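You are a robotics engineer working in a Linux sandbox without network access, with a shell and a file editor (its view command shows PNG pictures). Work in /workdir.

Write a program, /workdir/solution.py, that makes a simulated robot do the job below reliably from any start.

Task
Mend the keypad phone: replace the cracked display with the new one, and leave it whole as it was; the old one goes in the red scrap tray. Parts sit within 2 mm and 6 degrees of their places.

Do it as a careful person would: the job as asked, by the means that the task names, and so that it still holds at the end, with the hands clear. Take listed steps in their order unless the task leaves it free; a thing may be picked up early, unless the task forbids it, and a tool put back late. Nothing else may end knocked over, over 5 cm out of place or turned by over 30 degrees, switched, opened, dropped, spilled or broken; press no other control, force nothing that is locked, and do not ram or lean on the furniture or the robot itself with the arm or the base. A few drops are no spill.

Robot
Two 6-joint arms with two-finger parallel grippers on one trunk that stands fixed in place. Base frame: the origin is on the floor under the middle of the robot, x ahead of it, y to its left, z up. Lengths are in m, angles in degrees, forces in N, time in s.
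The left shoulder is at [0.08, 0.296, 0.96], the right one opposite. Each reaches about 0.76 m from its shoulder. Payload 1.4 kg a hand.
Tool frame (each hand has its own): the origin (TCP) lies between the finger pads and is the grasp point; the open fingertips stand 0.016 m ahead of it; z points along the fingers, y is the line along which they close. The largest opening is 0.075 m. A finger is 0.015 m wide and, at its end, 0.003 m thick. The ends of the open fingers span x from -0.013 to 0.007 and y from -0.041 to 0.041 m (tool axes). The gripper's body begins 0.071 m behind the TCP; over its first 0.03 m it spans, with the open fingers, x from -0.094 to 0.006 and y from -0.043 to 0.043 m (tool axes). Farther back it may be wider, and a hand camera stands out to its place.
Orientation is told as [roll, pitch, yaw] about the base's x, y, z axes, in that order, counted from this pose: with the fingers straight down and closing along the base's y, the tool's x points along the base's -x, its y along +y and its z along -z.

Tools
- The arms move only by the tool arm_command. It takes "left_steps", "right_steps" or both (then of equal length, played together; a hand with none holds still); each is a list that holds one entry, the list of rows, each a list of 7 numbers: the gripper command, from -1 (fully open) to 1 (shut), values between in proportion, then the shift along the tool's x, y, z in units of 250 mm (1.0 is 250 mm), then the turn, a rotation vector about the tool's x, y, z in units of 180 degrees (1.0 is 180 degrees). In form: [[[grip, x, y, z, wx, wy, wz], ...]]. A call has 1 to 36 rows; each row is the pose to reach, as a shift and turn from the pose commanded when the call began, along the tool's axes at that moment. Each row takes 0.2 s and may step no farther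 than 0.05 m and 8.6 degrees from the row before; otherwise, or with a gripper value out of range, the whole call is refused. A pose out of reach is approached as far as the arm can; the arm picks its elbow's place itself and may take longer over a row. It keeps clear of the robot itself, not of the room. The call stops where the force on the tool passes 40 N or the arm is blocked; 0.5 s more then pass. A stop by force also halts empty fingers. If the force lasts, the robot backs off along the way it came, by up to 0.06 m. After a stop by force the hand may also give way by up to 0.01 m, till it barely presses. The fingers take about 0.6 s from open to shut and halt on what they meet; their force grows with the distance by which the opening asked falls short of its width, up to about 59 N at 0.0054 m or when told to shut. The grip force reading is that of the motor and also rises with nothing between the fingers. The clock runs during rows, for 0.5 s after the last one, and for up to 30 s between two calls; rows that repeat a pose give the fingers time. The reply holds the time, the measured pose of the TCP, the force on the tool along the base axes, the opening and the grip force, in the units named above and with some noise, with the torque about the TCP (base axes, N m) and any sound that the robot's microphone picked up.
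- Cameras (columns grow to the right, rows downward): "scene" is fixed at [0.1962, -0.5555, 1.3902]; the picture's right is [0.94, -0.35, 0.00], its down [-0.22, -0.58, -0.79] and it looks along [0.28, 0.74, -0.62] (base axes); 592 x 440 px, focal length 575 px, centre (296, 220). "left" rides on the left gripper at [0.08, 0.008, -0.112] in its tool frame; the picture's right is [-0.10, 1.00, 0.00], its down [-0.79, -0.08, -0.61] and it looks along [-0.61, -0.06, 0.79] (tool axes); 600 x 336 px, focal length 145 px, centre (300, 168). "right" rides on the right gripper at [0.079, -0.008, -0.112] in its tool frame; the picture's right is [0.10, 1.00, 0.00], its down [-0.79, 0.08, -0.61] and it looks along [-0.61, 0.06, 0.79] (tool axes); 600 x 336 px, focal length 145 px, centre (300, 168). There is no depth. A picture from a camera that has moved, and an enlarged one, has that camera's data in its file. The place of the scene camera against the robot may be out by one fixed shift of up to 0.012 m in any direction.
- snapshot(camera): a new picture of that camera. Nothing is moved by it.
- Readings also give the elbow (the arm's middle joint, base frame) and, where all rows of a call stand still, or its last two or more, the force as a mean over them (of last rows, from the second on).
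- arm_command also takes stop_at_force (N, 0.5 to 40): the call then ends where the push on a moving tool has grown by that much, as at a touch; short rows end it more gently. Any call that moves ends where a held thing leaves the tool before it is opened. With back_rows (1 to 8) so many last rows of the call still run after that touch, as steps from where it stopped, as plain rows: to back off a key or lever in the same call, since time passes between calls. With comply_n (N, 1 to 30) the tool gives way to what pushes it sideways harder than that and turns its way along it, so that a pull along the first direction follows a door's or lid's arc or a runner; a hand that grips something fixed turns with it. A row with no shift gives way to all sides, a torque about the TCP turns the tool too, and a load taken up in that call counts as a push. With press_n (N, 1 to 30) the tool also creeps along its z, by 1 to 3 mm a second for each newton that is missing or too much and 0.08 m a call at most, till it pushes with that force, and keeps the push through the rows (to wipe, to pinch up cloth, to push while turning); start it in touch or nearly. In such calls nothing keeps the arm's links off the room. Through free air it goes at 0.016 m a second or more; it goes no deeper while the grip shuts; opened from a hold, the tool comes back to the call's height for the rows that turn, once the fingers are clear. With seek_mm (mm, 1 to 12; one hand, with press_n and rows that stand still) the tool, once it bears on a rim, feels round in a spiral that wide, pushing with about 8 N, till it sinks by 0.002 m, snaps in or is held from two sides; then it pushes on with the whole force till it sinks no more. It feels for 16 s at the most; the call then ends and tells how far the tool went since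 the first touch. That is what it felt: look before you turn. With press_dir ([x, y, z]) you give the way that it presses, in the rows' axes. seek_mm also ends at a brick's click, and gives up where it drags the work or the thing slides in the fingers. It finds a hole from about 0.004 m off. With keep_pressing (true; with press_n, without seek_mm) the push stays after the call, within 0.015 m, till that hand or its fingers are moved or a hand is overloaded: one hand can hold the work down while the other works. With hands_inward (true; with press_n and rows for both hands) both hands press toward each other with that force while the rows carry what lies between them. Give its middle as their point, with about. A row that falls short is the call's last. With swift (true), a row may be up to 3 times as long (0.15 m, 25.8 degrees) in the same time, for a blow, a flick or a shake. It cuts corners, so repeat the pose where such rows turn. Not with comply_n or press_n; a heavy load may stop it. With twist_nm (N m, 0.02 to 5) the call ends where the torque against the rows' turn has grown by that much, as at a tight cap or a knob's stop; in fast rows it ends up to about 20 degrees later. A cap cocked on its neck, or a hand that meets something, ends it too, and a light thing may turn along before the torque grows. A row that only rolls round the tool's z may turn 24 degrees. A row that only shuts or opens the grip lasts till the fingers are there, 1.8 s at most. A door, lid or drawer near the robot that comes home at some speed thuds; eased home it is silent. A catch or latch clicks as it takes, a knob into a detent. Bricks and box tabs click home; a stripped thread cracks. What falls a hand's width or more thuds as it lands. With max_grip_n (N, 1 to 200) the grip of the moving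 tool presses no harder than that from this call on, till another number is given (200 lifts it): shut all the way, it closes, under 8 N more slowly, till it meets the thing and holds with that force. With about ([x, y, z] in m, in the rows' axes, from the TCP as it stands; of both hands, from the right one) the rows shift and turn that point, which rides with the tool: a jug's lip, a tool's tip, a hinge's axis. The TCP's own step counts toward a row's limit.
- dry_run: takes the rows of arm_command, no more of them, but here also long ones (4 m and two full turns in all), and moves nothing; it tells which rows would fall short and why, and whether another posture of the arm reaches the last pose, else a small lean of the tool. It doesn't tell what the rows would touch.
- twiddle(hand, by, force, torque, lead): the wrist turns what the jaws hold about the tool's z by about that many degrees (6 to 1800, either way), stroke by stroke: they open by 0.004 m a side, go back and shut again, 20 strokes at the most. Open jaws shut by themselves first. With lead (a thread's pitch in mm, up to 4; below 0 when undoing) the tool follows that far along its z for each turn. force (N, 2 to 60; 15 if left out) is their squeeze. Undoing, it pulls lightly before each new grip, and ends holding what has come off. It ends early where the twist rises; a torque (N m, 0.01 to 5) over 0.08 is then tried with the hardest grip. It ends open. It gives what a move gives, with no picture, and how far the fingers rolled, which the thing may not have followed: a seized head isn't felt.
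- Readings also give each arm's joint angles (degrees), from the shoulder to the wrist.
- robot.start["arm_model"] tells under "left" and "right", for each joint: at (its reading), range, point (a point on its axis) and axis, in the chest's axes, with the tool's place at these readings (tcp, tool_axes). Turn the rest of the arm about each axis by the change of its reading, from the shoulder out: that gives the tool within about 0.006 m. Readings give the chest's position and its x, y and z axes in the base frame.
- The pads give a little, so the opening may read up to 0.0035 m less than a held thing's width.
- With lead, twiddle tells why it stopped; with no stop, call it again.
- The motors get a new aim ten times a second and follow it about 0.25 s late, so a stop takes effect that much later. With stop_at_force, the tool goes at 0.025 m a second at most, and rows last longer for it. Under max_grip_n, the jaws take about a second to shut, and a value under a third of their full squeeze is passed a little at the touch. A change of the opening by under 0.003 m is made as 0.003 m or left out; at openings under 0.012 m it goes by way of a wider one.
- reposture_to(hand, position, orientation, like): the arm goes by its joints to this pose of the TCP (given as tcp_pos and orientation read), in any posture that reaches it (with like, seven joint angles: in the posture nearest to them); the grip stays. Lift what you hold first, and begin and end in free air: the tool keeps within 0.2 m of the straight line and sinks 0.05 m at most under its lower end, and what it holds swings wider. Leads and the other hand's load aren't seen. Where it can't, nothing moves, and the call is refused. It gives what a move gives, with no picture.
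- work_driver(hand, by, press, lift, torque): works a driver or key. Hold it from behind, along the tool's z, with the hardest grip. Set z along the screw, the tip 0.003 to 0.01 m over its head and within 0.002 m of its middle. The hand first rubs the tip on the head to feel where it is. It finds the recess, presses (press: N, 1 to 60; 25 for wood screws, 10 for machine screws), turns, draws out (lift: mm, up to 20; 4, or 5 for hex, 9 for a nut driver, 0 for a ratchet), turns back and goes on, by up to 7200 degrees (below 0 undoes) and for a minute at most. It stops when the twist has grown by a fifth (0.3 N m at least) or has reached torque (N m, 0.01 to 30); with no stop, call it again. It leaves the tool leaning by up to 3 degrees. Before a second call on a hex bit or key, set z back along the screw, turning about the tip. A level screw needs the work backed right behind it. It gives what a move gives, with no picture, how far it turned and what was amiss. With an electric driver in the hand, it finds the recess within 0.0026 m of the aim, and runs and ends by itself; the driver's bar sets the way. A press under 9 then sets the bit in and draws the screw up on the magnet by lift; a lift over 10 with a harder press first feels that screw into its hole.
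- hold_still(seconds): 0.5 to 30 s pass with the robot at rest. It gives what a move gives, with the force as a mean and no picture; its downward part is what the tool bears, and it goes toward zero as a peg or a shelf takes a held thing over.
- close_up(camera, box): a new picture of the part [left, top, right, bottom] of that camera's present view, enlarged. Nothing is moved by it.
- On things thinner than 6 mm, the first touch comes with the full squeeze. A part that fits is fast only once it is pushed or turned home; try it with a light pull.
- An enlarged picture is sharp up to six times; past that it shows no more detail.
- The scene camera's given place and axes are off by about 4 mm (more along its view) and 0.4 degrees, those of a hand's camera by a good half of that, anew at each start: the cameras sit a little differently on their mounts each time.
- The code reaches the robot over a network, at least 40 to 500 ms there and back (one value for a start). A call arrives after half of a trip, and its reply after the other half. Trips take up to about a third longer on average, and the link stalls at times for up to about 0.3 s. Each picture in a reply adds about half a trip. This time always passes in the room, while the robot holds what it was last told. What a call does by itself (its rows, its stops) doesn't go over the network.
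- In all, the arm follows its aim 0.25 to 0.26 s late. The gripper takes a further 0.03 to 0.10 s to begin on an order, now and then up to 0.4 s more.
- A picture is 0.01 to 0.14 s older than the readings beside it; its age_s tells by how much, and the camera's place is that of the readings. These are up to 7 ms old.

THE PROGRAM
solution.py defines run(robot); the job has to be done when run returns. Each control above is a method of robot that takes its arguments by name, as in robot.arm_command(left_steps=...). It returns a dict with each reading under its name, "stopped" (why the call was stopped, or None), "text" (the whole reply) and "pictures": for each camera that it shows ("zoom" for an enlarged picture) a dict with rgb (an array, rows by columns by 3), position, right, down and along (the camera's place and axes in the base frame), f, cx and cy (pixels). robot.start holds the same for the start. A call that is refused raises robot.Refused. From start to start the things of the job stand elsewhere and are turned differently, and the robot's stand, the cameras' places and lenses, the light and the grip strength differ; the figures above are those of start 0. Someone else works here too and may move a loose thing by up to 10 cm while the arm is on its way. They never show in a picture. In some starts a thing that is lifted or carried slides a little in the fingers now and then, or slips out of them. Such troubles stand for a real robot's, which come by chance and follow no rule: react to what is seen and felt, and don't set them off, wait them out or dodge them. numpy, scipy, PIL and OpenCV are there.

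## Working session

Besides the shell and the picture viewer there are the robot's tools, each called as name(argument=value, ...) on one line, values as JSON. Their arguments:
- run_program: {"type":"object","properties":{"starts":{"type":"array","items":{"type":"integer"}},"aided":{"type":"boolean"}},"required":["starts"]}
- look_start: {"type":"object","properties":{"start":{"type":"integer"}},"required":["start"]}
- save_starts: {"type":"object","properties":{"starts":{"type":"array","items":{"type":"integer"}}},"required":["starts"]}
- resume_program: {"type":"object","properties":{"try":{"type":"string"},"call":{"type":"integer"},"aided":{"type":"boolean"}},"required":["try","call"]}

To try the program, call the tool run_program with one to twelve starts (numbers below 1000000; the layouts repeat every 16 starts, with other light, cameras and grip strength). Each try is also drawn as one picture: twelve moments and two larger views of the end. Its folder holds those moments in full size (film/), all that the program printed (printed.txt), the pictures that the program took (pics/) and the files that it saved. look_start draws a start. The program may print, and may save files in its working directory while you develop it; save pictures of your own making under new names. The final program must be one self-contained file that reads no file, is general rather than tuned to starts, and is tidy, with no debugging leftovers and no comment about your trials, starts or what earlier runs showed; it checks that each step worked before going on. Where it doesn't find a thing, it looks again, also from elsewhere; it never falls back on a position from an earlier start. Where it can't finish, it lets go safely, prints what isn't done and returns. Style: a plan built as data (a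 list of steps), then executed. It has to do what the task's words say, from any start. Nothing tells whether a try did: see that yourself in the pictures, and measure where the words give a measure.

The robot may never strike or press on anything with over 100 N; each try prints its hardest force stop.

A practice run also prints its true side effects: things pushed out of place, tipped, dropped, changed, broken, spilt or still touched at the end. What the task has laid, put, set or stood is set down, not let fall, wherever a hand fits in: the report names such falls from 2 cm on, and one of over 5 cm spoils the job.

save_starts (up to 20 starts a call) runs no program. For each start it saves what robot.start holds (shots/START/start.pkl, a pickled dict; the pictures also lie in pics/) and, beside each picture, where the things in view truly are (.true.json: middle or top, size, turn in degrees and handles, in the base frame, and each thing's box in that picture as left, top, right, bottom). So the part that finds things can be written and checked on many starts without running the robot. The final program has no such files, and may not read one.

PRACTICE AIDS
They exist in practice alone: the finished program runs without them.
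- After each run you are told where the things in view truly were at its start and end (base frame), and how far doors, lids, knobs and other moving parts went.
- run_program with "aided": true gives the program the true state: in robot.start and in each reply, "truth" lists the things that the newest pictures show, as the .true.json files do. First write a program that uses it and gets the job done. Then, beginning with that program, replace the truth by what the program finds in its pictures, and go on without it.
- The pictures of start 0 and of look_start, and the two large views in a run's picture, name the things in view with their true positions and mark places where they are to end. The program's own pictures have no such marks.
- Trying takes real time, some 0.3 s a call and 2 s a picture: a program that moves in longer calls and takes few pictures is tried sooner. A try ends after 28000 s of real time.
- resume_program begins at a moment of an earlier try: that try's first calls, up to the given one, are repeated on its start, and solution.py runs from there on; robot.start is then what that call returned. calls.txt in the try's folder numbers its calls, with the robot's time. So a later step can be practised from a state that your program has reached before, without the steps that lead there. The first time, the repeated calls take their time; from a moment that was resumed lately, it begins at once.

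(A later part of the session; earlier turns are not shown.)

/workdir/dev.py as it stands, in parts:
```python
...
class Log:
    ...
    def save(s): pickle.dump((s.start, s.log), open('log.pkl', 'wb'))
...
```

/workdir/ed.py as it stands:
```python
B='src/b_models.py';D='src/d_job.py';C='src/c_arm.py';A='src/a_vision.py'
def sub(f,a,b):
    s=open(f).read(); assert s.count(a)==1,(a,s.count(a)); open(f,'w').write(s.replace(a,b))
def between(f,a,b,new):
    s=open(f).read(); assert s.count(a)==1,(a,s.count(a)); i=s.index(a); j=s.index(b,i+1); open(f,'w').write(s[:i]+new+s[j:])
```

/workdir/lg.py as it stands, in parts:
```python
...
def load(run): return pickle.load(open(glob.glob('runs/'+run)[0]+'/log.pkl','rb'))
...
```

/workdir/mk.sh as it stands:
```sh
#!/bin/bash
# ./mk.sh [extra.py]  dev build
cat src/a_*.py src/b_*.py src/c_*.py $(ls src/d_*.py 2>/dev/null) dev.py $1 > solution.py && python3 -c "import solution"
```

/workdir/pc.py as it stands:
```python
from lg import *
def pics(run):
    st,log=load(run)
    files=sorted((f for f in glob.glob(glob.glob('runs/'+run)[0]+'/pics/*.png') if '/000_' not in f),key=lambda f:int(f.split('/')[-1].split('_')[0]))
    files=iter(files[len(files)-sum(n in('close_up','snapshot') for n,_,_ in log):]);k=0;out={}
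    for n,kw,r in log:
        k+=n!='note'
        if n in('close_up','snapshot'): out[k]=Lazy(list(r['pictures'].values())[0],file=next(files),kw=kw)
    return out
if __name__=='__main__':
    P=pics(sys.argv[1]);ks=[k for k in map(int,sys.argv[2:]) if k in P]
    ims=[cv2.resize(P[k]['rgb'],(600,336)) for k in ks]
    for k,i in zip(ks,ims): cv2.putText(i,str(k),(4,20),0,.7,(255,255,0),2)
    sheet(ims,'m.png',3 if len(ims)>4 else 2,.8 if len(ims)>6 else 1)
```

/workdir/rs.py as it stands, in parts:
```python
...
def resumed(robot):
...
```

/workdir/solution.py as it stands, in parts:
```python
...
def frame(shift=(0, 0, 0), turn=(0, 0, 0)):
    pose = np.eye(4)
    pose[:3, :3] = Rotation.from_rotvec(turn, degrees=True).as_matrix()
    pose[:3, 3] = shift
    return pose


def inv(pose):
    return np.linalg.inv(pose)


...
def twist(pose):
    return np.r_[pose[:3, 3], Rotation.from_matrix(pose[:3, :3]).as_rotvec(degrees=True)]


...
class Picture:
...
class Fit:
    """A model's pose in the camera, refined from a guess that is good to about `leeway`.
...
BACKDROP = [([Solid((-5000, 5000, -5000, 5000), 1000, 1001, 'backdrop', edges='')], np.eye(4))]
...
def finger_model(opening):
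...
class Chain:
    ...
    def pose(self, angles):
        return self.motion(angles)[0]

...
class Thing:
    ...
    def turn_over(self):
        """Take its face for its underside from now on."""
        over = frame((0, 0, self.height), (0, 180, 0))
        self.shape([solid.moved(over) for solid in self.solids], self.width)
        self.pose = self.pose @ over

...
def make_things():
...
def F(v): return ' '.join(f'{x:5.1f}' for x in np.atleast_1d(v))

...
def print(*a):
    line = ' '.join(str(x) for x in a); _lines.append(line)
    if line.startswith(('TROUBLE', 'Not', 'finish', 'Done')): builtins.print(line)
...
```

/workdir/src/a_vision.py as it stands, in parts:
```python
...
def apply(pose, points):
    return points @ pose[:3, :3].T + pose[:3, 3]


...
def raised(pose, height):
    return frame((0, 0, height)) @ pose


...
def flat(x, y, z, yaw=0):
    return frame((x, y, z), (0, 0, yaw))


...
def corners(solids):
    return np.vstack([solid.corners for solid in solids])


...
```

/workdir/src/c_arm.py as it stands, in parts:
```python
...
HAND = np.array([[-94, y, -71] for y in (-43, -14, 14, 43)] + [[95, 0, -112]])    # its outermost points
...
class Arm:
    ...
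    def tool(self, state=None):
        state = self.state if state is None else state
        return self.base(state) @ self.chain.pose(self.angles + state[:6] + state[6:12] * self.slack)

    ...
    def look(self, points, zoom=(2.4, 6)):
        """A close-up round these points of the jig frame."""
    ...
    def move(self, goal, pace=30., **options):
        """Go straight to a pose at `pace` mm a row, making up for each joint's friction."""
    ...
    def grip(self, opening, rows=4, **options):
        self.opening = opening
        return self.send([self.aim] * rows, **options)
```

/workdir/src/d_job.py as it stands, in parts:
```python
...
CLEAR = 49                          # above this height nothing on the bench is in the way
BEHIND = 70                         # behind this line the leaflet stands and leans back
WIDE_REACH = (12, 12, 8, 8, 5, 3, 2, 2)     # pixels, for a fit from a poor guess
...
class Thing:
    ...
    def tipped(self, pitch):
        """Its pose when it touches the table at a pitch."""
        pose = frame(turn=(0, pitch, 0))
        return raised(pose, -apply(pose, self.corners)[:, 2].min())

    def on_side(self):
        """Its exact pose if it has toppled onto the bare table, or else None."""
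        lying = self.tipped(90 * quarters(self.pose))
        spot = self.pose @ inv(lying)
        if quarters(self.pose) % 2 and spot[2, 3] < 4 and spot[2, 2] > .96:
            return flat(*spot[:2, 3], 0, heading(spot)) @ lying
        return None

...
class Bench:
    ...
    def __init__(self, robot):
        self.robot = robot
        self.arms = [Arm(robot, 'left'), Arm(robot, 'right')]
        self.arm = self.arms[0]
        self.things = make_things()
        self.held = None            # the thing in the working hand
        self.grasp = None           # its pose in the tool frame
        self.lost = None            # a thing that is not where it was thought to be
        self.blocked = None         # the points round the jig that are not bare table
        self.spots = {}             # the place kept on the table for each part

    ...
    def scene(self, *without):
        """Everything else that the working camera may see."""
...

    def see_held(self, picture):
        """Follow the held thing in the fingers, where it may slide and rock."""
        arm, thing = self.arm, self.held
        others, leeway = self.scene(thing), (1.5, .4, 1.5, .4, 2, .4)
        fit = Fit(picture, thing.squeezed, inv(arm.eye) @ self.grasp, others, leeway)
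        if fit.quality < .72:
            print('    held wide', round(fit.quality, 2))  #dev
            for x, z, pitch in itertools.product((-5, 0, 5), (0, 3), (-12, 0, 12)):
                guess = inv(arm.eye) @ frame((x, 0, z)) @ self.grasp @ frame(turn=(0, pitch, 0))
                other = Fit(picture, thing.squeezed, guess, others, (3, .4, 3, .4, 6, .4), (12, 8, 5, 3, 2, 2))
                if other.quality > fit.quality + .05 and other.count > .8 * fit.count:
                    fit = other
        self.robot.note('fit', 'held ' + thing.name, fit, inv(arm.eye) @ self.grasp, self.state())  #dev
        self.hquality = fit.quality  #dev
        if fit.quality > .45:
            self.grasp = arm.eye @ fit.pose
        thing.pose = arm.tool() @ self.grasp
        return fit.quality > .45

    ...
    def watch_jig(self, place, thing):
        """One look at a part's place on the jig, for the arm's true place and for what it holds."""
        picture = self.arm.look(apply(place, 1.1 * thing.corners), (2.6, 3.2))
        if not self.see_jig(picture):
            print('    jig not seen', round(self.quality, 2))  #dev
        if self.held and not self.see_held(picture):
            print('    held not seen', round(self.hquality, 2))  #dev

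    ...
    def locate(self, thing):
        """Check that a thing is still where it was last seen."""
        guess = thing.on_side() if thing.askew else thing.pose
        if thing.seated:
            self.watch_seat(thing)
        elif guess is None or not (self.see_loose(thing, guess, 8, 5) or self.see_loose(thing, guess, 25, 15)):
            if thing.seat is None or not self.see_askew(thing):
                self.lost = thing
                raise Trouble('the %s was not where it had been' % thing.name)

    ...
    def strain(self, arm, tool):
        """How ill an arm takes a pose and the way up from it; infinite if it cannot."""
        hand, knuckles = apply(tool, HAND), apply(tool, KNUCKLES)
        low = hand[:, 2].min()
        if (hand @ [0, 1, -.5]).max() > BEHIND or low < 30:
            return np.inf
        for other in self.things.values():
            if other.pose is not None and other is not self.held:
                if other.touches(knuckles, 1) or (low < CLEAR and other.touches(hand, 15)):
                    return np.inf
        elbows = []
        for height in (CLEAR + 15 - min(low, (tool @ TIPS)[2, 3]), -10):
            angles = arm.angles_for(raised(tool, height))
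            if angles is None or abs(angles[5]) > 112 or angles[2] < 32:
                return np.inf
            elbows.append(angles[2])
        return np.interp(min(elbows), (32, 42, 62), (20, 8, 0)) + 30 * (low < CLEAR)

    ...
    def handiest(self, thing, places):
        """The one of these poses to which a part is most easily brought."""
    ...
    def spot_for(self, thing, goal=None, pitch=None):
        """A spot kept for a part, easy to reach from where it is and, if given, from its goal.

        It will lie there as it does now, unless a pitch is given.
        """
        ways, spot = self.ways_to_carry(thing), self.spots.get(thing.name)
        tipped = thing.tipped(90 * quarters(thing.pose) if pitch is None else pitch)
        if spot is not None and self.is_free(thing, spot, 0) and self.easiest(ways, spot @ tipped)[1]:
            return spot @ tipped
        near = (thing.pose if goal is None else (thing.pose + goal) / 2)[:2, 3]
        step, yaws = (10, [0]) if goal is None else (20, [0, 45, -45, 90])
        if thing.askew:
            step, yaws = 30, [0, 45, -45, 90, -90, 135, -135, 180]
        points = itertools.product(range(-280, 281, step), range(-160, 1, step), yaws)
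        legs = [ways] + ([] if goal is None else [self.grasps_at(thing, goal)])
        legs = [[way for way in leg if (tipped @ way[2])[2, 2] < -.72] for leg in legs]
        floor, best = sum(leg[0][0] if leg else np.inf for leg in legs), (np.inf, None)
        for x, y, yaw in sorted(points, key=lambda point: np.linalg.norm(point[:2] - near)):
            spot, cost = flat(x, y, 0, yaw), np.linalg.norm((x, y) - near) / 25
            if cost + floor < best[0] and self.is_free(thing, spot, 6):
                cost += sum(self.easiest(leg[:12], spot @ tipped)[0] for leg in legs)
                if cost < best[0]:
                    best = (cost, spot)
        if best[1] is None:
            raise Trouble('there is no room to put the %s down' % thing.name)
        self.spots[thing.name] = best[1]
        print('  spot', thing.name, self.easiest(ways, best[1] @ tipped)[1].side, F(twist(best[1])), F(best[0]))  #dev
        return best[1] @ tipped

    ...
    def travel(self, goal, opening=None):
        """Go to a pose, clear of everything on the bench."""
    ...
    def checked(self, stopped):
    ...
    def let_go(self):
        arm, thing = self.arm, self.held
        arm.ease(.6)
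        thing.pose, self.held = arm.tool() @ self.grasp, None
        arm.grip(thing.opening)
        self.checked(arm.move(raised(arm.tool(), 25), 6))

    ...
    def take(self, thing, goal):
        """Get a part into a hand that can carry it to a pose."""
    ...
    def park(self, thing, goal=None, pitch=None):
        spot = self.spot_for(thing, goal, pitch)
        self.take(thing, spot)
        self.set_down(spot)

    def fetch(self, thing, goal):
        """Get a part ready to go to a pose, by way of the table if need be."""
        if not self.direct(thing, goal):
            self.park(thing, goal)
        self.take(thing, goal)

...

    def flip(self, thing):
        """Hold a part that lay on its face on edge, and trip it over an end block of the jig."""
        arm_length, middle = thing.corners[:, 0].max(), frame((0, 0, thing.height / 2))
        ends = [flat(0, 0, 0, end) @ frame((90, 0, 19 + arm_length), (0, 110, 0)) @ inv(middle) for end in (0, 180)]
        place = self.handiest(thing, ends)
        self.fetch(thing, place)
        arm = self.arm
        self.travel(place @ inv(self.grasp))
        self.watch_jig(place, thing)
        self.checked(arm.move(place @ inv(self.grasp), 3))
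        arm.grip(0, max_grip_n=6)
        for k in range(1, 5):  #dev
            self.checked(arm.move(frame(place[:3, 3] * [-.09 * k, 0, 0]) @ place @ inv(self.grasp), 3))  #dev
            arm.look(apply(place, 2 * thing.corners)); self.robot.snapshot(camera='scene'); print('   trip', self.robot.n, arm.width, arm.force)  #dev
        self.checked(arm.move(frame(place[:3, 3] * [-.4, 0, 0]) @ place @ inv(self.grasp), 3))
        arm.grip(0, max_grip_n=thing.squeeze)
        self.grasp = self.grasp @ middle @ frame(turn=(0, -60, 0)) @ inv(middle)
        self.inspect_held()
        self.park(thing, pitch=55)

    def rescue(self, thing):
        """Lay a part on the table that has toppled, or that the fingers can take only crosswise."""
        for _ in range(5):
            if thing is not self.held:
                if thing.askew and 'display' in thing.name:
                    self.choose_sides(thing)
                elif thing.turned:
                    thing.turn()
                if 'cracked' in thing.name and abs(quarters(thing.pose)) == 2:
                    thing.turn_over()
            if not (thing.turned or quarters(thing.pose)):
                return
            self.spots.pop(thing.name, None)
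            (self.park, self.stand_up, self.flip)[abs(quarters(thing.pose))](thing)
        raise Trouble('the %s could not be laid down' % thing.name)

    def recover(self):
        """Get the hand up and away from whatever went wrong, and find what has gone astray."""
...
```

```bash
cd /workdir && cat runs/055_start128/dev.txt | grep -v strewn | head -70; python3 pc.py 055_start128 $(seq 52 70)
```

```text
  spot new display left -280.0 -110.0   0.0   0.0   0.0   0.0   9.2
  carry new display left   0.0   0.0   0.0   3.0
     try   0.3  -0.4  -1.0  -0.2   0.0  -0.1
     at    0.1  -0.2  -0.9  -0.2  -0.0  -0.0 1.0
     try  -0.3  -0.9   0.4  -0.2   0.0  -0.2
     at   -0.0  -0.9   0.4  -0.2   0.0  -0.3 0.99
   grip  32.1  -0.1  -0.9   0.3  -0.2   0.0  -0.3
   pull  -2.0 21 
   held   0.0  -0.1  -0.3   0.1   0.1  -0.1 0.95
   held   0.1  -0.0  -0.1  -0.0   0.2   0.0 0.93
   down 0   0.3  -4.7  -0.6  -0.9   0.2   0.1  -3.5  -2.9   8.2
FLIP 0 33
  carry new display left  -0.0 -160.0  -0.0  20.0
   askew -257.4 -114.6 -23.6  -0.2 179.9  -0.1 1.0 0.0
   askew -256.7 -114.7 -23.2   0.2 -179.5   0.3 0.95 0.0
     try  -0.7  -1.4  -0.0  -0.2   0.2   0.1
   askew -257.3 -115.2 -23.0   0.4 -179.2   0.5 0.96 0.0
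     at   -0.0  -0.9  -0.2  -0.0  -0.1  -0.0 0.96
   grip  32.3   0.2  -0.7  -0.2  -0.1   0.0  -0.1
   pull  -2.2 16 
   held  -0.2  -0.1   0.0  -0.0   0.2  -0.0 1.0
   trip 58 32.800000000000004 [ 2.5 -1.9 -1.9]
   trip 61 32.800000000000004 [ 0.4 -2.2 -2. ]
   trip 64 32.800000000000004 [ 2.  -3.8 -1.4]
   trip 67 32.800000000000004 [ 2.4 -3.8 -1.5]
    held wide 0.28
   held  -0.0   0.0   0.0  -0.0  -0.0   0.0 0.35
TROUBLE 70 there is no room to put the new display down
```

View /workdir/m.png

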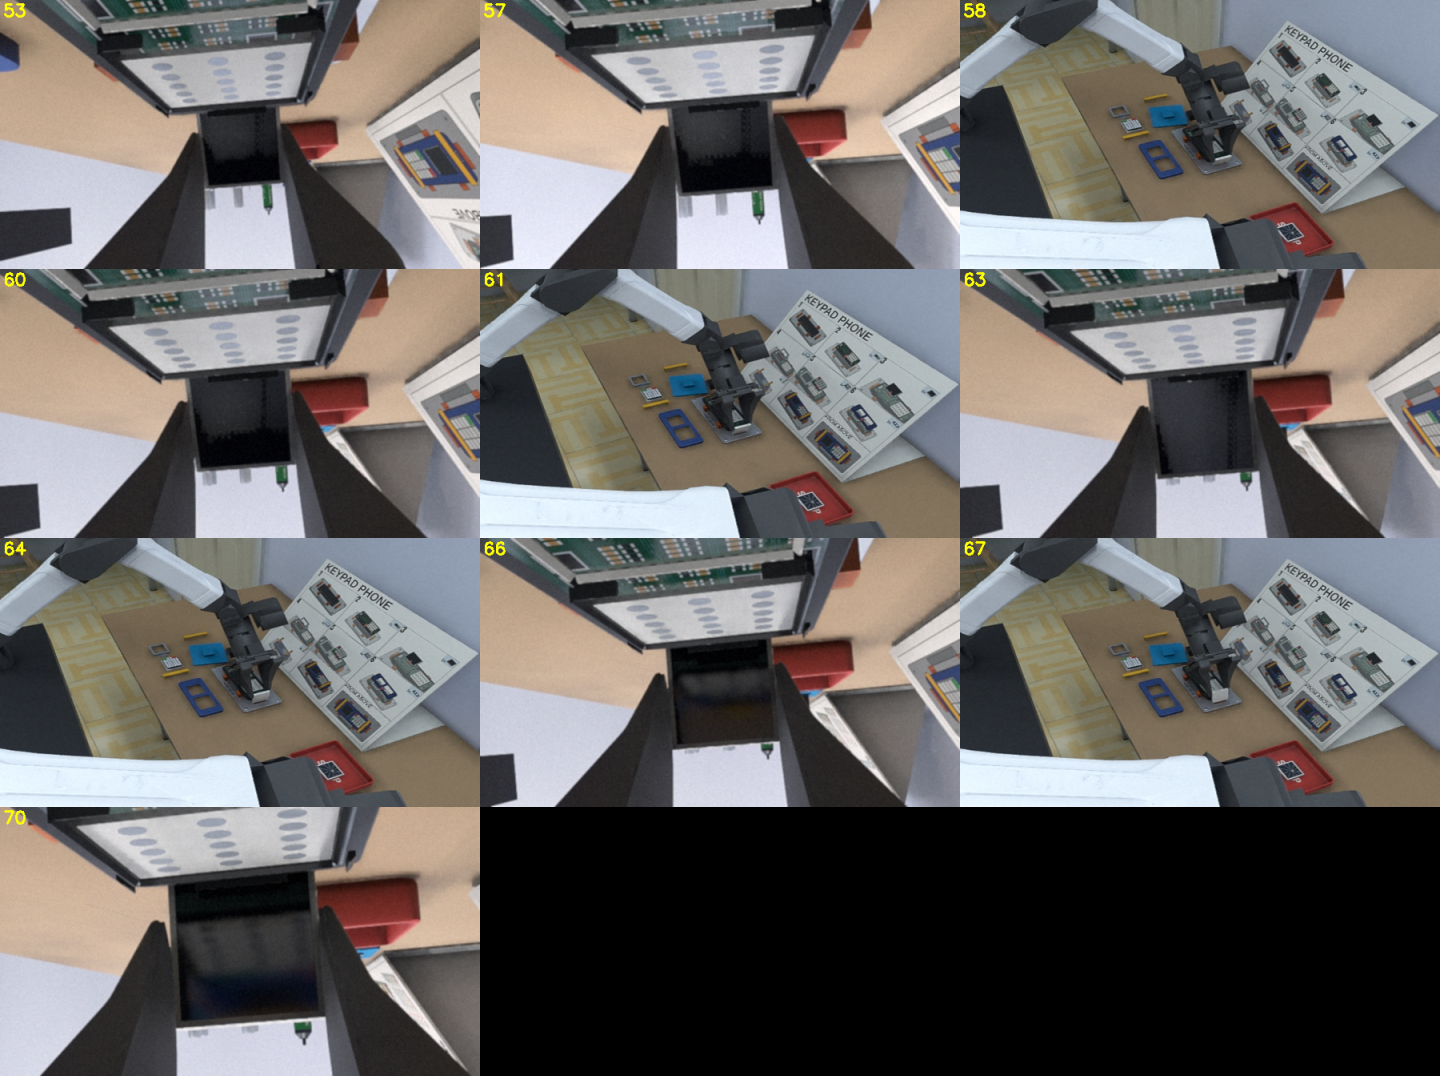

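```bash
cd /workdir && cat > t1.py <<'EOF'
from solution import *
from builtins import print
import pc,lg,sys
run=sys.argv[1];P=pc.pics(run);st,log=lg.load(run)
notes=[x[1] for x in log if x[0]=='note' and x[1][0]=='fit' and x[1][1].startswith('held')]
S=notes[-2][4];g0=S['grasp'];eye=S['eye'];print(F(twist(g0)))
t=make_things()['new display'];t.pose=np.eye(4);t.turn_over()
mid=frame((0,0,2.5))
for k in map(int,sys.argv[2:]):
    pic=Picture(dict(P[k],rgb=P[k]['rgb']));others=[(finger_model(32.5),inv(eye))]+BACKDROP;res=[]
    for rho in range(0,91,10):
      for dx in (-5,0,5):
        guess=inv(eye)@g0@frame((dx,0,0))@mid@frame(turn=(0,-rho,0))@inv(mid)
        f=Fit(pic,t.solids,guess,others,(4,.4,4,.4,10,.4),(12,8,5,3,2,2));res.append((f.quality*f.count,f.quality,f.count,twist(inv(g0@mid)@eye@f.pose@mid)))
    for r in sorted(res,key=lambda r:-r[0])[:3]: print(k,round(r[1],2),r[2],F(r[3]))
EOF
python3 t1.py 055_start128 57 60 63 66 70; python3 lg.py 055_start128 54 70 | cut -c1-220
```

```text
  1.3  -0.1  15.3  -0.0 -19.8  -0.0
57 0.72 73  -0.2  -0.0   0.5   0.0   0.8   0.0
57 0.69 70  -0.1  -0.0   0.7   0.0  -2.0  -0.0
57 0.7 69  -4.8  -0.0   0.6  -0.0   0.7   0.1
60 0.75 73  -2.4  -0.0   1.1   0.0   7.3  -0.0
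60 0.69 70  -3.2  -0.0   0.5   0.0  -2.1  -0.0
60 0.69 68  -1.6   0.0  -2.1  -0.0 -40.8   0.0
63 0.86 86  -1.2  -0.1   0.9   0.0   7.5  -0.1
63 0.84 85  -0.9  -0.1  -0.3   0.0   8.8  -0.1
63 0.76 78  -0.3  -0.0   1.1   0.0 -13.8  -0.0
66 0.57 59  -3.7   0.0   2.4  -0.0 -21.0  -0.1
66 0.54 57  -3.4   0.0   2.0   0.0 -26.6  -0.2
66 0.53 55  -5.7  -0.0   1.8  -0.0 -18.4   0.0
70 0.71 103  -3.3   0.1   3.4  -0.0 -28.3  -0.1
70 0.62 90  -5.2   0.0   2.5  -0.0 -27.1  -0.0
70 0.59 86  -5.1   0.0   2.6  -0.0 -28.2  -0.1
54 arm_ l 3 | [0.5008, 0.062, 0.7864] [-5.8, -50.0, -84.3] [-0.3, 1.3, 0.3] 0.0323  
55 arm_ l 4 max_grip_n=6 | [0.5005, 0.0615, 0.7868] [-6.0, -50.4, -84.2] [-0.2, -0.2, 0.4] 0.0328  
56 arm_ l 5 | [0.4991, 0.0703, 0.785] [-6.3, -50.3, -83.9] [2.5, -1.9, -1.9] 0.0328  
59 arm_ l 4 | [0.4988, 0.071, 0.7865] [-6.0, -51.2, -84.8] [0.4, -2.2, -2.0] 0.0328  
62 arm_ l 7 | [0.4994, 0.0752, 0.7882] [-5.5, -52.0, -85.5] [2.0, -3.8, -1.4] 0.0328  
65 arm_ l 9 | [0.4996, 0.0815, 0.7886] [-5.3, -52.2, -85.8] [2.4, -3.8, -1.5] 0.0328  
68 arm_ l 8 | [0.5013, 0.0877, 0.7905] [-4.5, -52.5, -86.2] [0.6, -1.7, 0.2] 0.0328  
69 arm_ l 4 max_grip_n=20 | [0.5008, 0.0906, 0.7908] [-5.2, -51.8, -85.4] [2.9, -2.5, -1.8] 0.0323  
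```

```bash
cd /workdir && cat > e1.py <<'EOF'
from ed import *
sub(D, "        legs = [[way for way in leg if (tipped @ way[2])[2, 2] < -.72] for leg in legs]\n",
 "        legs = [[way for way in leg if apply(tipped @ way[2], HAND)[:, 2].min() > LOWEST] for leg in legs]\n")
sub(D, "> BEHIND or low < 30:", "> BEHIND or low < LOWEST:")
sub(D, "BEHIND = 70 ", "LOWEST = 30                         # the body of a hand stays this high above the table\nBEHIND = 70 ")
between(D, "    def see_held(", "        if fit.quality < .72:", '''    def see_held(self, picture):
        """Follow the held thing in the fingers, where it may slide and rock."""
        arm, thing = self.arm, self.held
        thing.pose = arm.tool() @ self.grasp
        if thing.pose[2, 2] < .9:       # seen edge on, its pitch does not show
            return False
        others, leeway = self.scene(thing), (1.5, .4, 1.5, .4, 2, .4)
        fit = Fit(picture, thing.squeezed, inv(arm.eye) @ self.grasp, others, leeway)
''')
sub(D, "        self.held = None            # the thing", "        self.hquality = 0  #dev\n        self.held = None            # the thing")
between(D, "    def flip(", "    def rescue(", '''    def flip(self, thing):
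        """Hold a part that lay on its face on edge, and trip it past the upright over an end block of the jig."""
        middle = frame((0, 0, thing.height / 2))
        on_edge = frame((88, 0, 16 + thing.corners[:, 0].max()), (0, 105, 0)) @ inv(middle)
        place = self.handiest(thing, [flat(0, 0, 0, end) @ on_edge for end in (0, 180)])
        self.fetch(thing, place)
        arm, start = self.arm, place @ inv(self.grasp)
        self.travel(start)
        self.watch_jig(place, thing)
        self.checked(arm.move(start, 3))
        arm.grip(0, max_grip_n=3)
        for share in (.2, .35, .45):
            self.checked(arm.move(frame(place[:3, 3] * [-share, 0, 0]) @ start, 3))
            arm.look(apply(place, 2 * thing.corners)); print('   trip', self.robot.n, arm.width, arm.force, F(arm.tool()[:3,3]))  #dev
        arm.grip(0, max_grip_n=thing.squeeze)
        self.grasp = self.grasp @ middle @ frame(turn=(0, -35, 0)) @ inv(middle)
        self.park(thing, pitch=67)

''')
EOF
python3 e1.py; cat > x9.py <<'EOF'
def run(robot):
    robot, b = resumed(robot)
    thing = b.things['new display']
    try:
        b.park(thing)
        for k in range(4):
            thing.turn_over(); thing.askew = True
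            print('FLIP', k, robot.n)
            for attempt in range(2):
                try:
                    b.recover(); break
                except (Trouble, robot.Refused) as t: print('TROUBLE', robot.n, t)
            else: break
    finally: robot.save()
EOF
python3 rs.py 052_start128 232 x9.py
```

```text
replayed 232
```

resume_program(try="052_start128", call=232)

```text
start 128: the program ran to its end; ended at 768 s after 230 calls; force stops 0; side effects: none; picture: runs/056_start128/film.png
truly, at the start (base frame, m): new display middle [0.478, 0.289, 0.755], turned -99.0 degrees; keypad middle [0.5, 0.11, 0.775], turned -90.0 degrees; keypad phone body middle [0.5, 0.135, 0.766], turned -90.0 degrees; blue front cover middle [0.5, 0.135, 0.774], turned -90.0 degrees; yellow guard middle [0.5, 0.188, 0.773], turned -90.0 degrees; yellow guard middle [0.5, 0.082, 0.773], turned -90.0 degrees; cracked display middle [0.5, 0.159, 0.771], turned -90.0 degrees; red scrap tray inside top [0.52, -0.165, 0.744], turned -90.0 degrees; display rest board middle [0.478, 0.289, 0.746], turned -103.0 degrees; red scrap tray middle [0.52, -0.165, 0.751], turned -90.0 degrees; phone repair leaflet middle [0.696, 0.065, 0.873], turned -90.0 degrees
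truly, at the end (base frame, m): new display middle [0.368, 0.413, 0.742], turned 90.0 degrees; keypad middle [0.389, 0.284, 0.745], turned -90.0 degrees; keypad phone body middle [0.5, 0.135, 0.766], turned -90.0 degrees; steel retainer middle [0.381, 0.348, 0.743], turned -90.0 degrees; blue front cover middle [0.399, 0.135, 0.744], turned -90.0 degrees; yellow guard middle [0.48, 0.373, 0.747], turned -91.0 degrees; yellow guard middle [0.382, 0.233, 0.747], turned -90.0 degrees; cracked display middle [0.521, -0.165, 0.746], turned -90.0 degrees; red scrap tray inside top [0.52, -0.165, 0.744], turned -90.0 degrees; display rest board middle [0.478, 0.289, 0.746], turned -103.0 degrees; aluminium plunger middle [0.396, -0.491, 0.781], turned -90.0 degrees; aluminium plunger middle [0.396, -0.543, 0.781], turned -90.0 degrees; aluminium plunger middle [0.452, -0.491, 0.781], turned -90.0 degrees; aluminium plunger middle [0.452, -0.543, 0.781], turned -90.0 degrees; green cartridge middle [0.508, -0.491, 0.789], turned -90.0 degrees; cartridge board middle [0.48, -0.515, 0.749], turned -90.0 degrees
TROUBLE 81 the new display is out of reach
TROUBLE 117 the new display is out of reach
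TROUBLE 156 the new display is out of reach
TROUBLE 229 the new display is out of reach
```

```bash
cd /workdir && cat runs/056_start128/dev.txt | grep -v "strewn\|   try\|   at \|askew" | head -90
```

```text
  spot new display left -280.0 -110.0   0.0   0.0   0.0   0.0   9.2
  carry new display left   0.0   0.0   0.0   3.0
   grip  32.1  -0.5  -0.4   0.6  -0.1   0.1   0.1
   pull  -1.9 21 
   held   0.1  -0.1  -0.2   0.0   0.0   0.0 0.96
   held   0.1  -0.0  -0.1   0.0   0.2   0.0 0.94
   down 0   0.9  -3.1  -0.6  -0.6  -0.1  -0.1  -3.4  -1.3   8.7
FLIP 0 33
  sides {False: np.float64(0.0), True: np.float64(0.0)}
  spot new display left -280.0 -130.0   0.0   0.0   0.0   0.0  67.9
  carry new display left  -0.0 -180.0  -0.0   0.0
   grip  32.3  -0.8  -0.2  -0.7   0.0   0.1   0.2
   pull  -1.8 16 
   held   0.0   0.0   0.0   0.0   0.0   0.0 0.94
   held   0.0   0.0   0.0   0.0   0.0   0.0 0.94
   down 0  -0.6  -1.1  -0.4  -0.4   0.0  -0.0  -2.4  -1.2  10.5
  found new display -281.0 -128.2   1.9  -2.6 -13.4 -178.9 True
TROUBLE 81 the new display is out of reach
  sides {False: np.float64(1.7131787244943553), True: np.float64(0.0)}
FLIP 1 82
  sides {False: np.float64(1.7131787244943553), True: np.float64(0.0)}
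  spot new display left -280.0 -130.0   0.0   0.0   0.0   0.0  69.5
  carry new display left  -0.0 -180.0  -0.0   1.7
   grip  32.2  -0.8  -1.1   0.6  -1.7   0.1   0.2
   pull  -3.2 6 
   held   0.0   0.0   0.0   0.0   0.0   0.0 0.94
   held   0.0   0.0   0.0   0.0   0.0   0.0 0.94
   down 0   0.5  -2.4   0.1  -0.7  -0.1   0.3  -3.0  -0.9   8.8
  found new display -279.5 -132.7  -1.0  -2.7  -2.0 -179.3 True
TROUBLE 117 the new display is out of reach
  sides {False: np.float64(0.0), True: np.float64(0.0)}
FLIP 2 118
  sides {False: np.float64(0.0), True: np.float64(0.0)}
  spot new display left -280.0 -130.0   0.0   0.0   0.0   0.0  67.8
  carry new display left  -0.0 -180.0  -0.0   0.0
   grip  32.3  -0.1   0.2  -0.8   0.1  -0.5  -0.0
   pull  -3.1 16 
   held   0.0   0.0   0.0   0.0   0.0   0.0 0.94
   held   0.0   0.0   0.0   0.0   0.0   0.0 0.94
   down 0   0.5  -2.6  -0.8  -0.6  -0.1  -0.1  -2.8  -1.1  10.0
  found new display -278.8 -133.2   0.1  -2.5 -13.2 -178.9 True
TROUBLE 156 the new display is out of reach
  sides {False: np.float64(18.92672613016657), True: np.float64(0.0)}
  spot new display left -280.0 -130.0   0.0   0.0   0.0   0.0   0.1
  carry new display left   0.0   0.0 180.0   0.0
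   grip  37.1   1.1  -0.4  -0.6  -0.8   0.0   0.3
   pull  -1.8 16 
   held  -0.4   0.0  -0.5  -0.0   0.9  -0.1 0.98
   held  -0.0  -0.0  -0.1  -0.0   0.2  -0.0 0.97
   down 0   0.7  -2.5  -0.3  -0.7  -0.4  -0.2  -2.1   0.6   8.2
FLIP 3 182
  sides {False: np.float64(0.0), True: np.float64(0.0)}
  spot new display left -280.0 -130.0   0.0   0.0   0.0   0.0  67.7
  carry new display left -180.0  -0.0   0.0   0.0
   grip  32.1   0.4  -0.5  -0.2  -0.3  -0.2  -0.1
   pull  -1.7 16 
   held   0.0   0.0   0.0   0.0   0.0   0.0 0.97
   held   0.0   0.0   0.0   0.0   0.0   0.0 0.97
   down 0   0.9  -1.8  -0.1  -0.7  -0.4   0.0  -1.0  -0.3   8.9
  found new display -279.0 -130.4  -4.4  -0.9   1.2 -179.9 True
TROUBLE 229 the new display is out of reach
  sides {False: np.float64(24.839633354204125), True: np.float64(24.375944636703935)}
```

```bash
cd /workdir && sed -i 's/if quarters(self.pose) % 2 and spot/if quarters(self.pose) and spot/; s/on_side()/as_toppled()/g; s/def on_side(/def as_toppled(/' src/d_job.py && cat > x9.py <<'EOF'
def run(robot):
    robot, b = resumed(robot)
    thing = b.things['new display']
    try:
        b.park(thing)
        for k in range(2):
            thing.turn_over(); thing.askew = True
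            print('FLIP', k, robot.n)
            b.direct = lambda *a: True
            search = b.search
            b.search = lambda *a: thing.turn_over()
            b.spots.pop(thing.name, None)
            b.flip(thing)
            del b.direct, b.search
            print('REAL', k, robot.n)
            for attempt in range(3):
                try:
                    b.recover(); break
                except (Trouble, robot.Refused) as t: print('TROUBLE', robot.n, t)
            else: break
    except Trouble as t: print('TROUBLE', robot.n, t)
    finally: robot.save()
EOF
python3 rs.py 052_start128 232 x9.py
```

```text
replayed 232
```

resume_program(try="052_start128", call=232)

```text
start 128: the program ran to its end; ended at 707 s after 173 calls; force stops 0; side effects: none; picture: runs/057_start128/film.png
truly, at the start (base frame, m): new display middle [0.478, 0.289, 0.755], turned -99.0 degrees; keypad middle [0.5, 0.11, 0.775], turned -90.0 degrees; keypad phone body middle [0.5, 0.135, 0.766], turned -90.0 degrees; blue front cover middle [0.5, 0.135, 0.774], turned -90.0 degrees; yellow guard middle [0.5, 0.188, 0.773], turned -90.0 degrees; yellow guard middle [0.5, 0.082, 0.773], turned -90.0 degrees; cracked display middle [0.5, 0.159, 0.771], turned -90.0 degrees; red scrap tray inside top [0.52, -0.165, 0.744], turned -90.0 degrees; display rest board middle [0.478, 0.289, 0.746], turned -103.0 degrees; red scrap tray middle [0.52, -0.165, 0.751], turned -90.0 degrees; phone repair leaflet middle [0.696, 0.065, 0.873], turned -90.0 degrees
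truly, at the end (base frame, m): new display middle [0.495, -0.01, 0.742], turned -46.0 degrees; keypad middle [0.389, 0.284, 0.745], turned -90.0 degrees; keypad phone body middle [0.5, 0.135, 0.766], turned -90.0 degrees; steel retainer middle [0.381, 0.348, 0.743], turned -90.0 degrees; blue front cover middle [0.399, 0.135, 0.744], turned -90.0 degrees; yellow guard middle [0.48, 0.373, 0.747], turned -91.0 degrees; yellow guard middle [0.382, 0.233, 0.747], turned -90.0 degrees; cracked display middle [0.521, -0.165, 0.746], turned -90.0 degrees; red scrap tray inside top [0.52, -0.165, 0.744], turned -90.0 degrees; aluminium plunger middle [0.396, -0.491, 0.781], turned -90.0 degrees; red scrap tray middle [0.52, -0.165, 0.751], turned -90.0 degrees; phone repair leaflet middle [0.696, 0.065, 0.873], turned -90.0 degrees; aluminium plunger middle [0.396, -0.543, 0.781], turned -90.0 degrees; aluminium plunger middle [0.452, -0.491, 0.781], turned -90.0 degrees; aluminium plunger middle [0.452, -0.543, 0.781], turned -90.0 degrees; display rest board middle [0.478, 0.289, 0.746], turned -103.0 degrees
TROUBLE 173 the new display is out of reach
```

```bash
cd /workdir && cat runs/057_start128/dev.txt | grep -v "strewn\|   try\|   at \|askew\|held\|pull" | head -90
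```

```text
  spot new display left -280.0 -110.0   0.0   0.0   0.0   0.0   9.2
  carry new display left   0.0   0.0   0.0   3.0
   grip  32.3  -0.4  -0.1  -0.7  -0.2   0.0  -0.1
   down 0   0.6  -2.2  -0.5  -0.4   0.1   0.1  -1.1  -0.9   8.9
FLIP 0 29
  carry new display left  -0.0 -150.0  -0.0  60.0
   grip  32.3  -1.4   0.3   0.0  -0.2   0.0  -0.1
   trip 56 32.800000000000004 [ 3.1 -2.6 -2.5]  64.8  -0.9  46.7
   trip 58 32.800000000000004 [ 4.6 -3.8 -1.9]  57.2  -0.4  47.6
   trip 60 32.800000000000004 [ 3.9 -0.9 -1.9]  41.5   1.3  49.6
  spot new display left 140.0 -10.0   0.0   0.0   0.0  45.0  32.3
   down 0   2.0   2.0  -3.2   0.5  -0.5  -0.0  -3.4   1.5   3.7
REAL 0 71
  found new display 144.0  -8.4   5.0  69.9 -165.9   0.0 True
  sides {False: np.float64(22.809644516447822), True: np.float64(26.9115270800851)}
  spot new display left 110.0 -100.0   0.0   0.0   0.0 -45.0  86.6
  carry new display left   0.0 160.0   0.0  22.8
   grip  32.1   0.5  -1.0   0.0  -0.2  -0.0  -0.1
   down 0  -1.4  -0.6  -1.6   0.0   0.4   0.2  -2.1   0.7   5.0
  found new display 107.3 -98.5   5.0 -68.0 -166.7  -0.0 True
  carry new display left  -0.0 -150.0  -0.0  60.0
   grip  32.3  -1.4  -0.8  -0.4  -0.3   0.4   0.0
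   trip 146 32.800000000000004 [ 2.6 -3.1 -0.8]  63.7  -0.7  48.7
   trip 148 32.800000000000004 [ 2.8 -4.5 -1.4]  57.1  -0.5  49.0
   trip 150 32.800000000000004 [ 0.4 -1.6 -1.5]  41.3   1.5  50.2
  spot new display left 140.0 -10.0   0.0   0.0   0.0  45.0  32.4
   down 0   1.8   2.4  -3.1   0.7  -0.6   0.1  -1.1   1.2   4.5
  found new display 146.7  -3.1  -1.6  -0.1  -0.1  44.5 True
  sides {False: np.float64(24.583017136979333), True: np.float64(27.84055514940526)}
FLIP 1 173
TROUBLE 173 the new display is out of reach
```

```bash
cd /workdir && cat > x10.py <<'EOF'
def run(robot):
    robot, b = resumed(robot)
    try:
        for name, x, y, yaw, q in [('top guard', -300, -60, -60, 1), ('bottom guard', 150, -20, 45, 1), ('bottom guard', 130, -110, 10, -1), ('top guard', -270, -120, 80, -1)]:
            thing = b.things[name]
            print('TOPPLE', name, x, y, yaw, q, robot.n)
            place = flat(x, y, 0, yaw) @ thing.tipped(38 * q)
            try: b.take(thing, place)
            except Trouble as t:
                print('TROUBLE harness', t); continue
            b.travel(raised(place, 3) @ inv(b.grasp)); b.let_go(); b.lost = thing; thing.askew = False
            for attempt in range(3):
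                try:
                    b.recover(); break
                except (Trouble, robot.Refused) as t: print('TROUBLE', robot.n, t)
            else: break
    except Trouble as t: print('TROUBLE', robot.n, t)
    finally: robot.save()
EOF
python3 rs.py 052_start128 367 x10.py
```

```text
replayed 367
```

resume_program(try="052_start128", call=367)

```text
start 128: the program ran to its end; ended at 1288 s after 401 calls; force stops 0; side effects: none; picture: runs/058_start128/film.png
truly, at the start (base frame, m): new display middle [0.478, 0.289, 0.755], turned -99.0 degrees; keypad middle [0.5, 0.11, 0.775], turned -90.0 degrees; keypad phone body middle [0.5, 0.135, 0.766], turned -90.0 degrees; blue front cover middle [0.5, 0.135, 0.774], turned -90.0 degrees; yellow guard middle [0.5, 0.188, 0.773], turned -90.0 degrees; yellow guard middle [0.5, 0.082, 0.773], turned -90.0 degrees; cracked display middle [0.5, 0.159, 0.771], turned -90.0 degrees; red scrap tray inside top [0.52, -0.165, 0.744], turned -90.0 degrees; display rest board middle [0.478, 0.289, 0.746], turned -103.0 degrees; red scrap tray middle [0.52, -0.165, 0.751], turned -90.0 degrees; phone repair leaflet middle [0.696, 0.065, 0.873], turned -90.0 degrees
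truly, at the end (base frame, m): new display middle [0.5, 0.159, 0.771], turned -90.0 degrees; keypad middle [0.5, 0.11, 0.775], turned -90.0 degrees; keypad phone body middle [0.5, 0.135, 0.766], turned -90.0 degrees; steel retainer middle [0.5, 0.155, 0.772], turned -90.0 degrees; blue front cover middle [0.5, 0.135, 0.774], turned -90.0 degrees; yellow guard middle [0.43, 0.413, 0.747], turned -43.0 degrees; yellow guard middle [0.388, 0.007, 0.744], turned -80.0 degrees; cracked display middle [0.521, -0.165, 0.746], turned -90.0 degrees; red scrap tray inside top [0.52, -0.165, 0.744], turned -90.0 degrees; red scrap tray middle [0.52, -0.165, 0.751], turned -90.0 degrees; aluminium plunger middle [0.396, -0.491, 0.781], turned -90.0 degrees; aluminium plunger middle [0.396, -0.543, 0.781], turned -90.0 degrees; display rest board middle [0.478, 0.289, 0.746], turned -103.0 degrees; aluminium plunger middle [0.452, -0.491, 0.781], turned -90.0 degrees; phone repair leaflet middle [0.696, 0.065, 0.873], turned -90.0 degrees; aluminium plunger middle [0.452, -0.543, 0.781], turned -90.0 degrees
TROUBLE 282 the top guard could not be laid down
TROUBLE harness the bottom guard is out of reach
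TROUBLE 338 the bottom guard was not where it had been
TROUBLE 370 the bottom guard was not where it had been
TROUBLE 401 the bottom guard was not where it had been
```

```bash
cd /workdir && cat runs/058_start128/dev.txt | grep -v "strewn\|   try\|   at \|askew\|held\|pull\|sighting" | head -90
```

```text
TOPPLE top guard -300 -60 -60 1 0
  carry top guard left   0.0   0.0 180.0   0.0
   grip  57.4   0.2  -0.3  -1.1  -0.1  -0.1  -0.1
    not seen top guard 0.49 74   1.9  -3.6  -0.3  -0.0   0.1  -0.7
    not seen top guard 0.49 74  19.7   4.5  -0.8  -0.1   0.1  -0.6
    not seen top guard 0.42 62  -7.7 -10.1   0.0  -0.0   0.0  -0.7
  found top guard -297.2 -61.3   4.5  47.3  80.7 -47.3 True
  spot top guard left -280.0 -70.0   0.0   0.0   0.0   0.0  65.8
  carry top guard left -83.1  -0.0 159.7  65.0
    not seen top guard 0.68 181  -0.1  -0.3   1.3   0.2   0.0  -0.3
    not seen top guard 0.72 137  -0.2  -0.0   1.2   0.2  -0.1  -0.5
    not seen top guard 0.75 200   0.5  -0.5   0.7   0.4   0.3   0.1
    not seen top guard 0.66 124   0.5  -0.4   1.1  -0.0  -0.1  -0.3
    not seen top guard 0.7 187   0.0   0.1   0.8  -0.1  -0.1  -0.0
    not seen top guard 0.7 133  -0.0   0.1   0.8  -0.0  -0.1  -0.2
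    not seen top guard 0.75 205   0.9  -2.1   0.4   0.8  -0.0   1.2
    not seen top guard 0.7 134   1.0  -2.0   0.5   0.0  -0.1   0.3
   grip  57.3  -0.4   1.2  -2.1  -7.8  -3.4   0.8
   down 0  -0.0   0.2   2.1  -0.1  -0.7   0.2  -5.5  -2.5   4.8
   eased   0.2   0.1   1.3  -0.0  -1.0   0.4  -3.4  -1.0   5.2 57.7
  found top guard -285.6 -66.0   4.5  -0.2  90.0   0.2 True
  spot top guard left -280.0 -70.0   0.0   0.0   0.0  45.0  50.3
  carry top guard left   0.0 -70.0   0.0  50.0
    not seen top guard 0.59 87  -1.2  -1.8   0.7  -0.1  -0.1   0.2
    not seen top guard 0.61 79  -1.2  -1.7   0.8  -0.0  -0.0   0.1
    not seen top guard 0.65 115  -1.1  -0.3   0.8  -0.1   0.1   0.1
    not seen top guard 0.63 84  -1.1  -0.2   0.9  -0.2   0.1   0.1
    not seen top guard 0.61 121   0.9  -0.6   1.5  -0.2  -0.1   0.0
    not seen top guard 0.63 83   0.9  -0.6   1.6  -0.2  -0.0   0.0
    not seen top guard 0.6 119   0.8   0.1   1.1  -0.1  -0.3  -0.1
    not seen top guard 0.61 81   0.7   0.2   1.3  -0.1   0.0   0.0
   grip  57.4  -0.1  -2.2  -1.1  -0.2   0.0   0.0
   down 0   1.9  -1.7   1.8  -0.4  -0.8  -0.0  -4.8   0.3  10.5
   eased   2.5  -0.4   0.6  -0.2  -1.2   0.3  -3.0   1.0   7.9 58.0
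  found top guard -279.2 -73.2   4.5 -36.3  84.6  36.3 True
  spot top guard left -280.0 -70.0   0.0   0.0   0.0  45.0  50.1
  carry top guard left   0.0 -70.0   0.0  50.0
    not seen top guard 0.61 94  -0.7  -3.0   1.2  -0.0   0.0  -0.0
    not seen top guard 0.58 75  -0.7  -3.0   1.3  -0.0  -0.1   0.0
    not seen top guard 0.58 102   0.1  -0.1   1.4  -0.0   0.1   0.3
    not seen top guard 0.56 74   0.1  -0.1   1.4  -0.1  -0.0   0.2
    not seen top guard 0.59 117   0.4   0.1   2.1  -0.1  -0.1   0.2
    not seen top guard 0.59 79   0.4   0.1   2.1  -0.1  -0.2   0.2
   grip  57.4   0.8   1.1  -0.6   0.0  -0.2  -0.0
   down 0   0.3  -0.1   0.9  -0.1  -0.5  -0.1  -4.8   0.6  10.0
   eased   1.3   0.4   0.4   0.5  -0.9  -0.2  -4.5   0.7   9.1 57.8
  found top guard -281.9 -71.0   4.5 -35.4  84.8  35.4 True
  spot top guard left -280.0 -70.0   0.0   0.0   0.0  45.0  50.1
  carry top guard left   0.0 -70.0   0.0  50.0
    not seen top guard 0.58 90  -1.1  -2.4   2.2  -0.0  -0.1   0.1
    not seen top guard 0.58 76  -1.2  -2.4   2.2  -0.1  -0.1   0.1
    not seen top guard 0.61 108   0.1  -0.4   1.3  -0.2  -0.1   0.0
    not seen top guard 0.56 74   0.1  -0.4   1.3  -0.1  -0.1  -0.0
    not seen top guard 0.6 118   0.1   0.3   1.7   0.0  -0.1   0.2
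    not seen top guard 0.61 82   0.0   0.2   1.8   0.1  -0.0   0.3
   grip  57.3   0.6   3.3  -0.4   0.7  -0.4   0.0
   down 0   0.8  -0.1   0.6  -0.3  -0.5   0.1  -4.3   0.5   9.6
   eased   2.8   0.9  -1.0   0.1  -1.2  -0.1  -3.5   0.7   7.0 58.0
  found top guard -279.4 -73.2   4.5 -36.2  84.6  36.2 True
  spot top guard left -280.0 -70.0   0.0   0.0   0.0  45.0  50.1
  carry top guard left   0.0 -70.0   0.0  50.0
    not seen top guard 0.57 87  -0.9  -2.5   1.4  -0.1  -0.0  -0.0
    not seen top guard 0.55 72  -0.9  -2.4   1.5  -0.1  -0.1  -0.1
    not seen top guard 0.59 104   0.3  -0.1   1.8  -0.2   0.0   0.2
    not seen top guard 0.6 79   0.2  -0.1   1.7  -0.2  -0.1   0.2
    not seen top guard 0.59 117   0.3   0.3   1.9  -0.2  -0.1   0.1
    not seen top guard 0.62 83   0.3   0.3   1.9  -0.1  -0.2   0.1
    not seen top guard 0.59 116   0.2   0.3   1.4  -0.2  -0.1   0.2
    not seen top guard 0.57 76   0.2   0.3   1.4  -0.1  -0.2   0.2
   grip  57.3  -0.2   3.4   1.4   0.6  -0.0   0.0
   down 0   1.5  -0.6   2.5  -0.4  -0.7   0.1  -3.9   1.0   9.6
   eased   2.7  -0.3  -1.2   0.2  -1.3   0.1  -2.4  -0.1   6.3 58.0
  found top guard -278.5 -70.1   0.7   3.7   0.9  47.0 True
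TROUBLE 282 the top guard could not be laid down
TOPPLE bottom guard 150 -20 45 1 283
TROUBLE harness the bottom guard is out of reach
TOPPLE bottom guard 130 -110 10 -1 283
  carry bottom guard left   0.0   0.0   0.0   0.0
   grip  57.4   0.2  -0.9  -0.5  -0.3   0.1   0.1
    not seen bottom guard 0.51 71  -3.7  -1.9  -0.1  -0.0   0.0   0.0
    not seen bottom guard 0.42 58  -3.0 -14.9   0.1  -0.0   0.0   0.0
    not seen bottom guard 0.51 71  -7.9  16.0   0.4  -0.0   0.0   0.0
  found bottom guard 134.3 -110.9   4.5   7.9 -89.7   7.9 True
  spot bottom guard left 140.0 -100.0   0.0   0.0   0.0 -45.0  65.5
  carry bottom guard left   0.0  55.0   0.0  65.0
    not seen bottom guard 0.68 181   0.2  -0.9   0.3  -0.3  -0.1  -0.1
    not seen bottom guard 0.66 177   0.0  -0.2   0.4  -0.3  -0.6   0.2
    not seen bottom guard 0.72 134   0.1  -0.2   0.5   0.1   0.1  -0.0
    not seen bottom guard 0.71 189   0.7  -0.5  -0.4  -0.2  -0.3  -0.7
    not seen bottom guard 0.54 100  -0.4  -0.4   0.1   0.1   0.1  -1.6
```

```bash
cd /workdir && cat fits.py | head -30; cat runs/058_start128/dev.txt | grep -v "strewn\|   try\|   at \|askew\|held\|pull\|sighting\|not seen" | tail -22; python3 fits.py 058_start128 "loose top" 8 14
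```

```text
# python3 fits.py RUN pattern [from to] : overlay of logged fits
from solution import *
from lg import *
import re
def overlay(pic,fit,tag):
    P=Picture(pic);im=pic['rgb'].copy()
    if 'points' in fit:
        for p,g in zip(P.project(apply(fit['pose'],fit['points'])),fit['good']):
            cv2.circle(im,(int(round(p[0]*16)),int(round(p[1]*16))),14,(0,255,0) if g else (255,0,255),-1,cv2.LINE_AA,4)
    cv2.putText(im,tag+f" q{fit['quality']:.2f} n{fit['count']}",(4,16),0,.55,(0,0,0),3);cv2.putText(im,tag+f" q{fit['quality']:.2f} n{fit['count']}",(4,16),0,.55,(255,255,255),1)
    return im
if __name__=='__main__':
    a,b=(int(sys.argv[3]),int(sys.argv[4])) if len(sys.argv)>4 else (0,1e9)
    N=[n for n in notes(sys.argv[1],'fit') if re.search(sys.argv[2],n[2]) and a<=n[0]<=b]
    if len(N)>12: N=[N[int(i)] for i in np.linspace(0,len(N)-1,12)]
    sheet([overlay(n[1],n[3],f'{n[0]} {n[2]}') for n in N],'m.png',3 if len(N)>4 else 2,1 if len(N)>4 else 1.5)
   grip  57.3  -0.2   3.4   1.4   0.6  -0.0   0.0
   down 0   1.5  -0.6   2.5  -0.4  -0.7   0.1  -3.9   1.0   9.6
   eased   2.7  -0.3  -1.2   0.2  -1.3   0.1  -2.4  -0.1   6.3 58.0
  found top guard -278.5 -70.1   0.7   3.7   0.9  47.0 True
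TROUBLE 282 the top guard could not be laid down
TOPPLE bottom guard 150 -20 45 1 283
TROUBLE harness the bottom guard is out of reach
TOPPLE bottom guard 130 -110 10 -1 283
  carry bottom guard left   0.0   0.0   0.0   0.0
   grip  57.4   0.2  -0.9  -0.5  -0.3   0.1   0.1
  found bottom guard 134.3 -110.9   4.5   7.9 -89.7   7.9 True
  spot bottom guard left 140.0 -100.0   0.0   0.0   0.0 -45.0  65.5
  carry bottom guard left   0.0  55.0   0.0  65.0
TROUBLE 338 the bottom guard was not where it had been
  found bottom guard 134.8 -110.1   4.5 121.8  11.1 -121.8 True
  spot bottom guard left 140.0 -100.0   0.0   0.0   0.0 135.0  65.5
  carry bottom guard left -83.1  -0.0 159.7  65.0
TROUBLE 370 the bottom guard was not where it had been
  found bottom guard 135.1 -109.4   4.5   8.6 -89.7   8.6 True
  spot bottom guard left 140.0 -100.0   0.0   0.0   0.0 -45.0  65.4
  carry bottom guard left   0.0  55.0   0.0  65.0
TROUBLE 401 the bottom guard was not where it had beenTraceback (most recent call last):
  File "/workdir/fits.py", line 16, in <module>
    sheet([overlay(n[1],n[3],f'{n[0]} {n[2]}') for n in N],'m.png',3 if len(N)>4 else 2,1 if len(N)>4 else 1.5)
    ~~~~~^^^^^^^^^^^^^^^^^^^^^^^^^^^^^^^^^^^^^^^^^^^^^^^^^^^^^^^^^^^^^^^^^^^^^^^^^^^^^^^^^^^^^^^^^^^^^^^^^^^^^^
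  File "/workdir/lg.py", line 19, in sheet
    Image.fromarray(np.vstack([np.hstack(ims[i:i+cols]) for i in range(0,len(ims),cols)])).save(f)
                    ~~~~~~~~~^^^^^^^^^^^^^^^^^^^^^^^^^^^^^^^^^^^^^^^^^^^^^^^^^^^^^^^^^^^^
    return _nx.concatenate(arrs, 0, dtype=dtype, casting=casting)
           ~~~~~~~~~~~~~~~^^^^^^^^^^^^^^^^^^^^^^^^^^^^^^^^^^^^^^^
ValueError: need at least one array to concatenate
```

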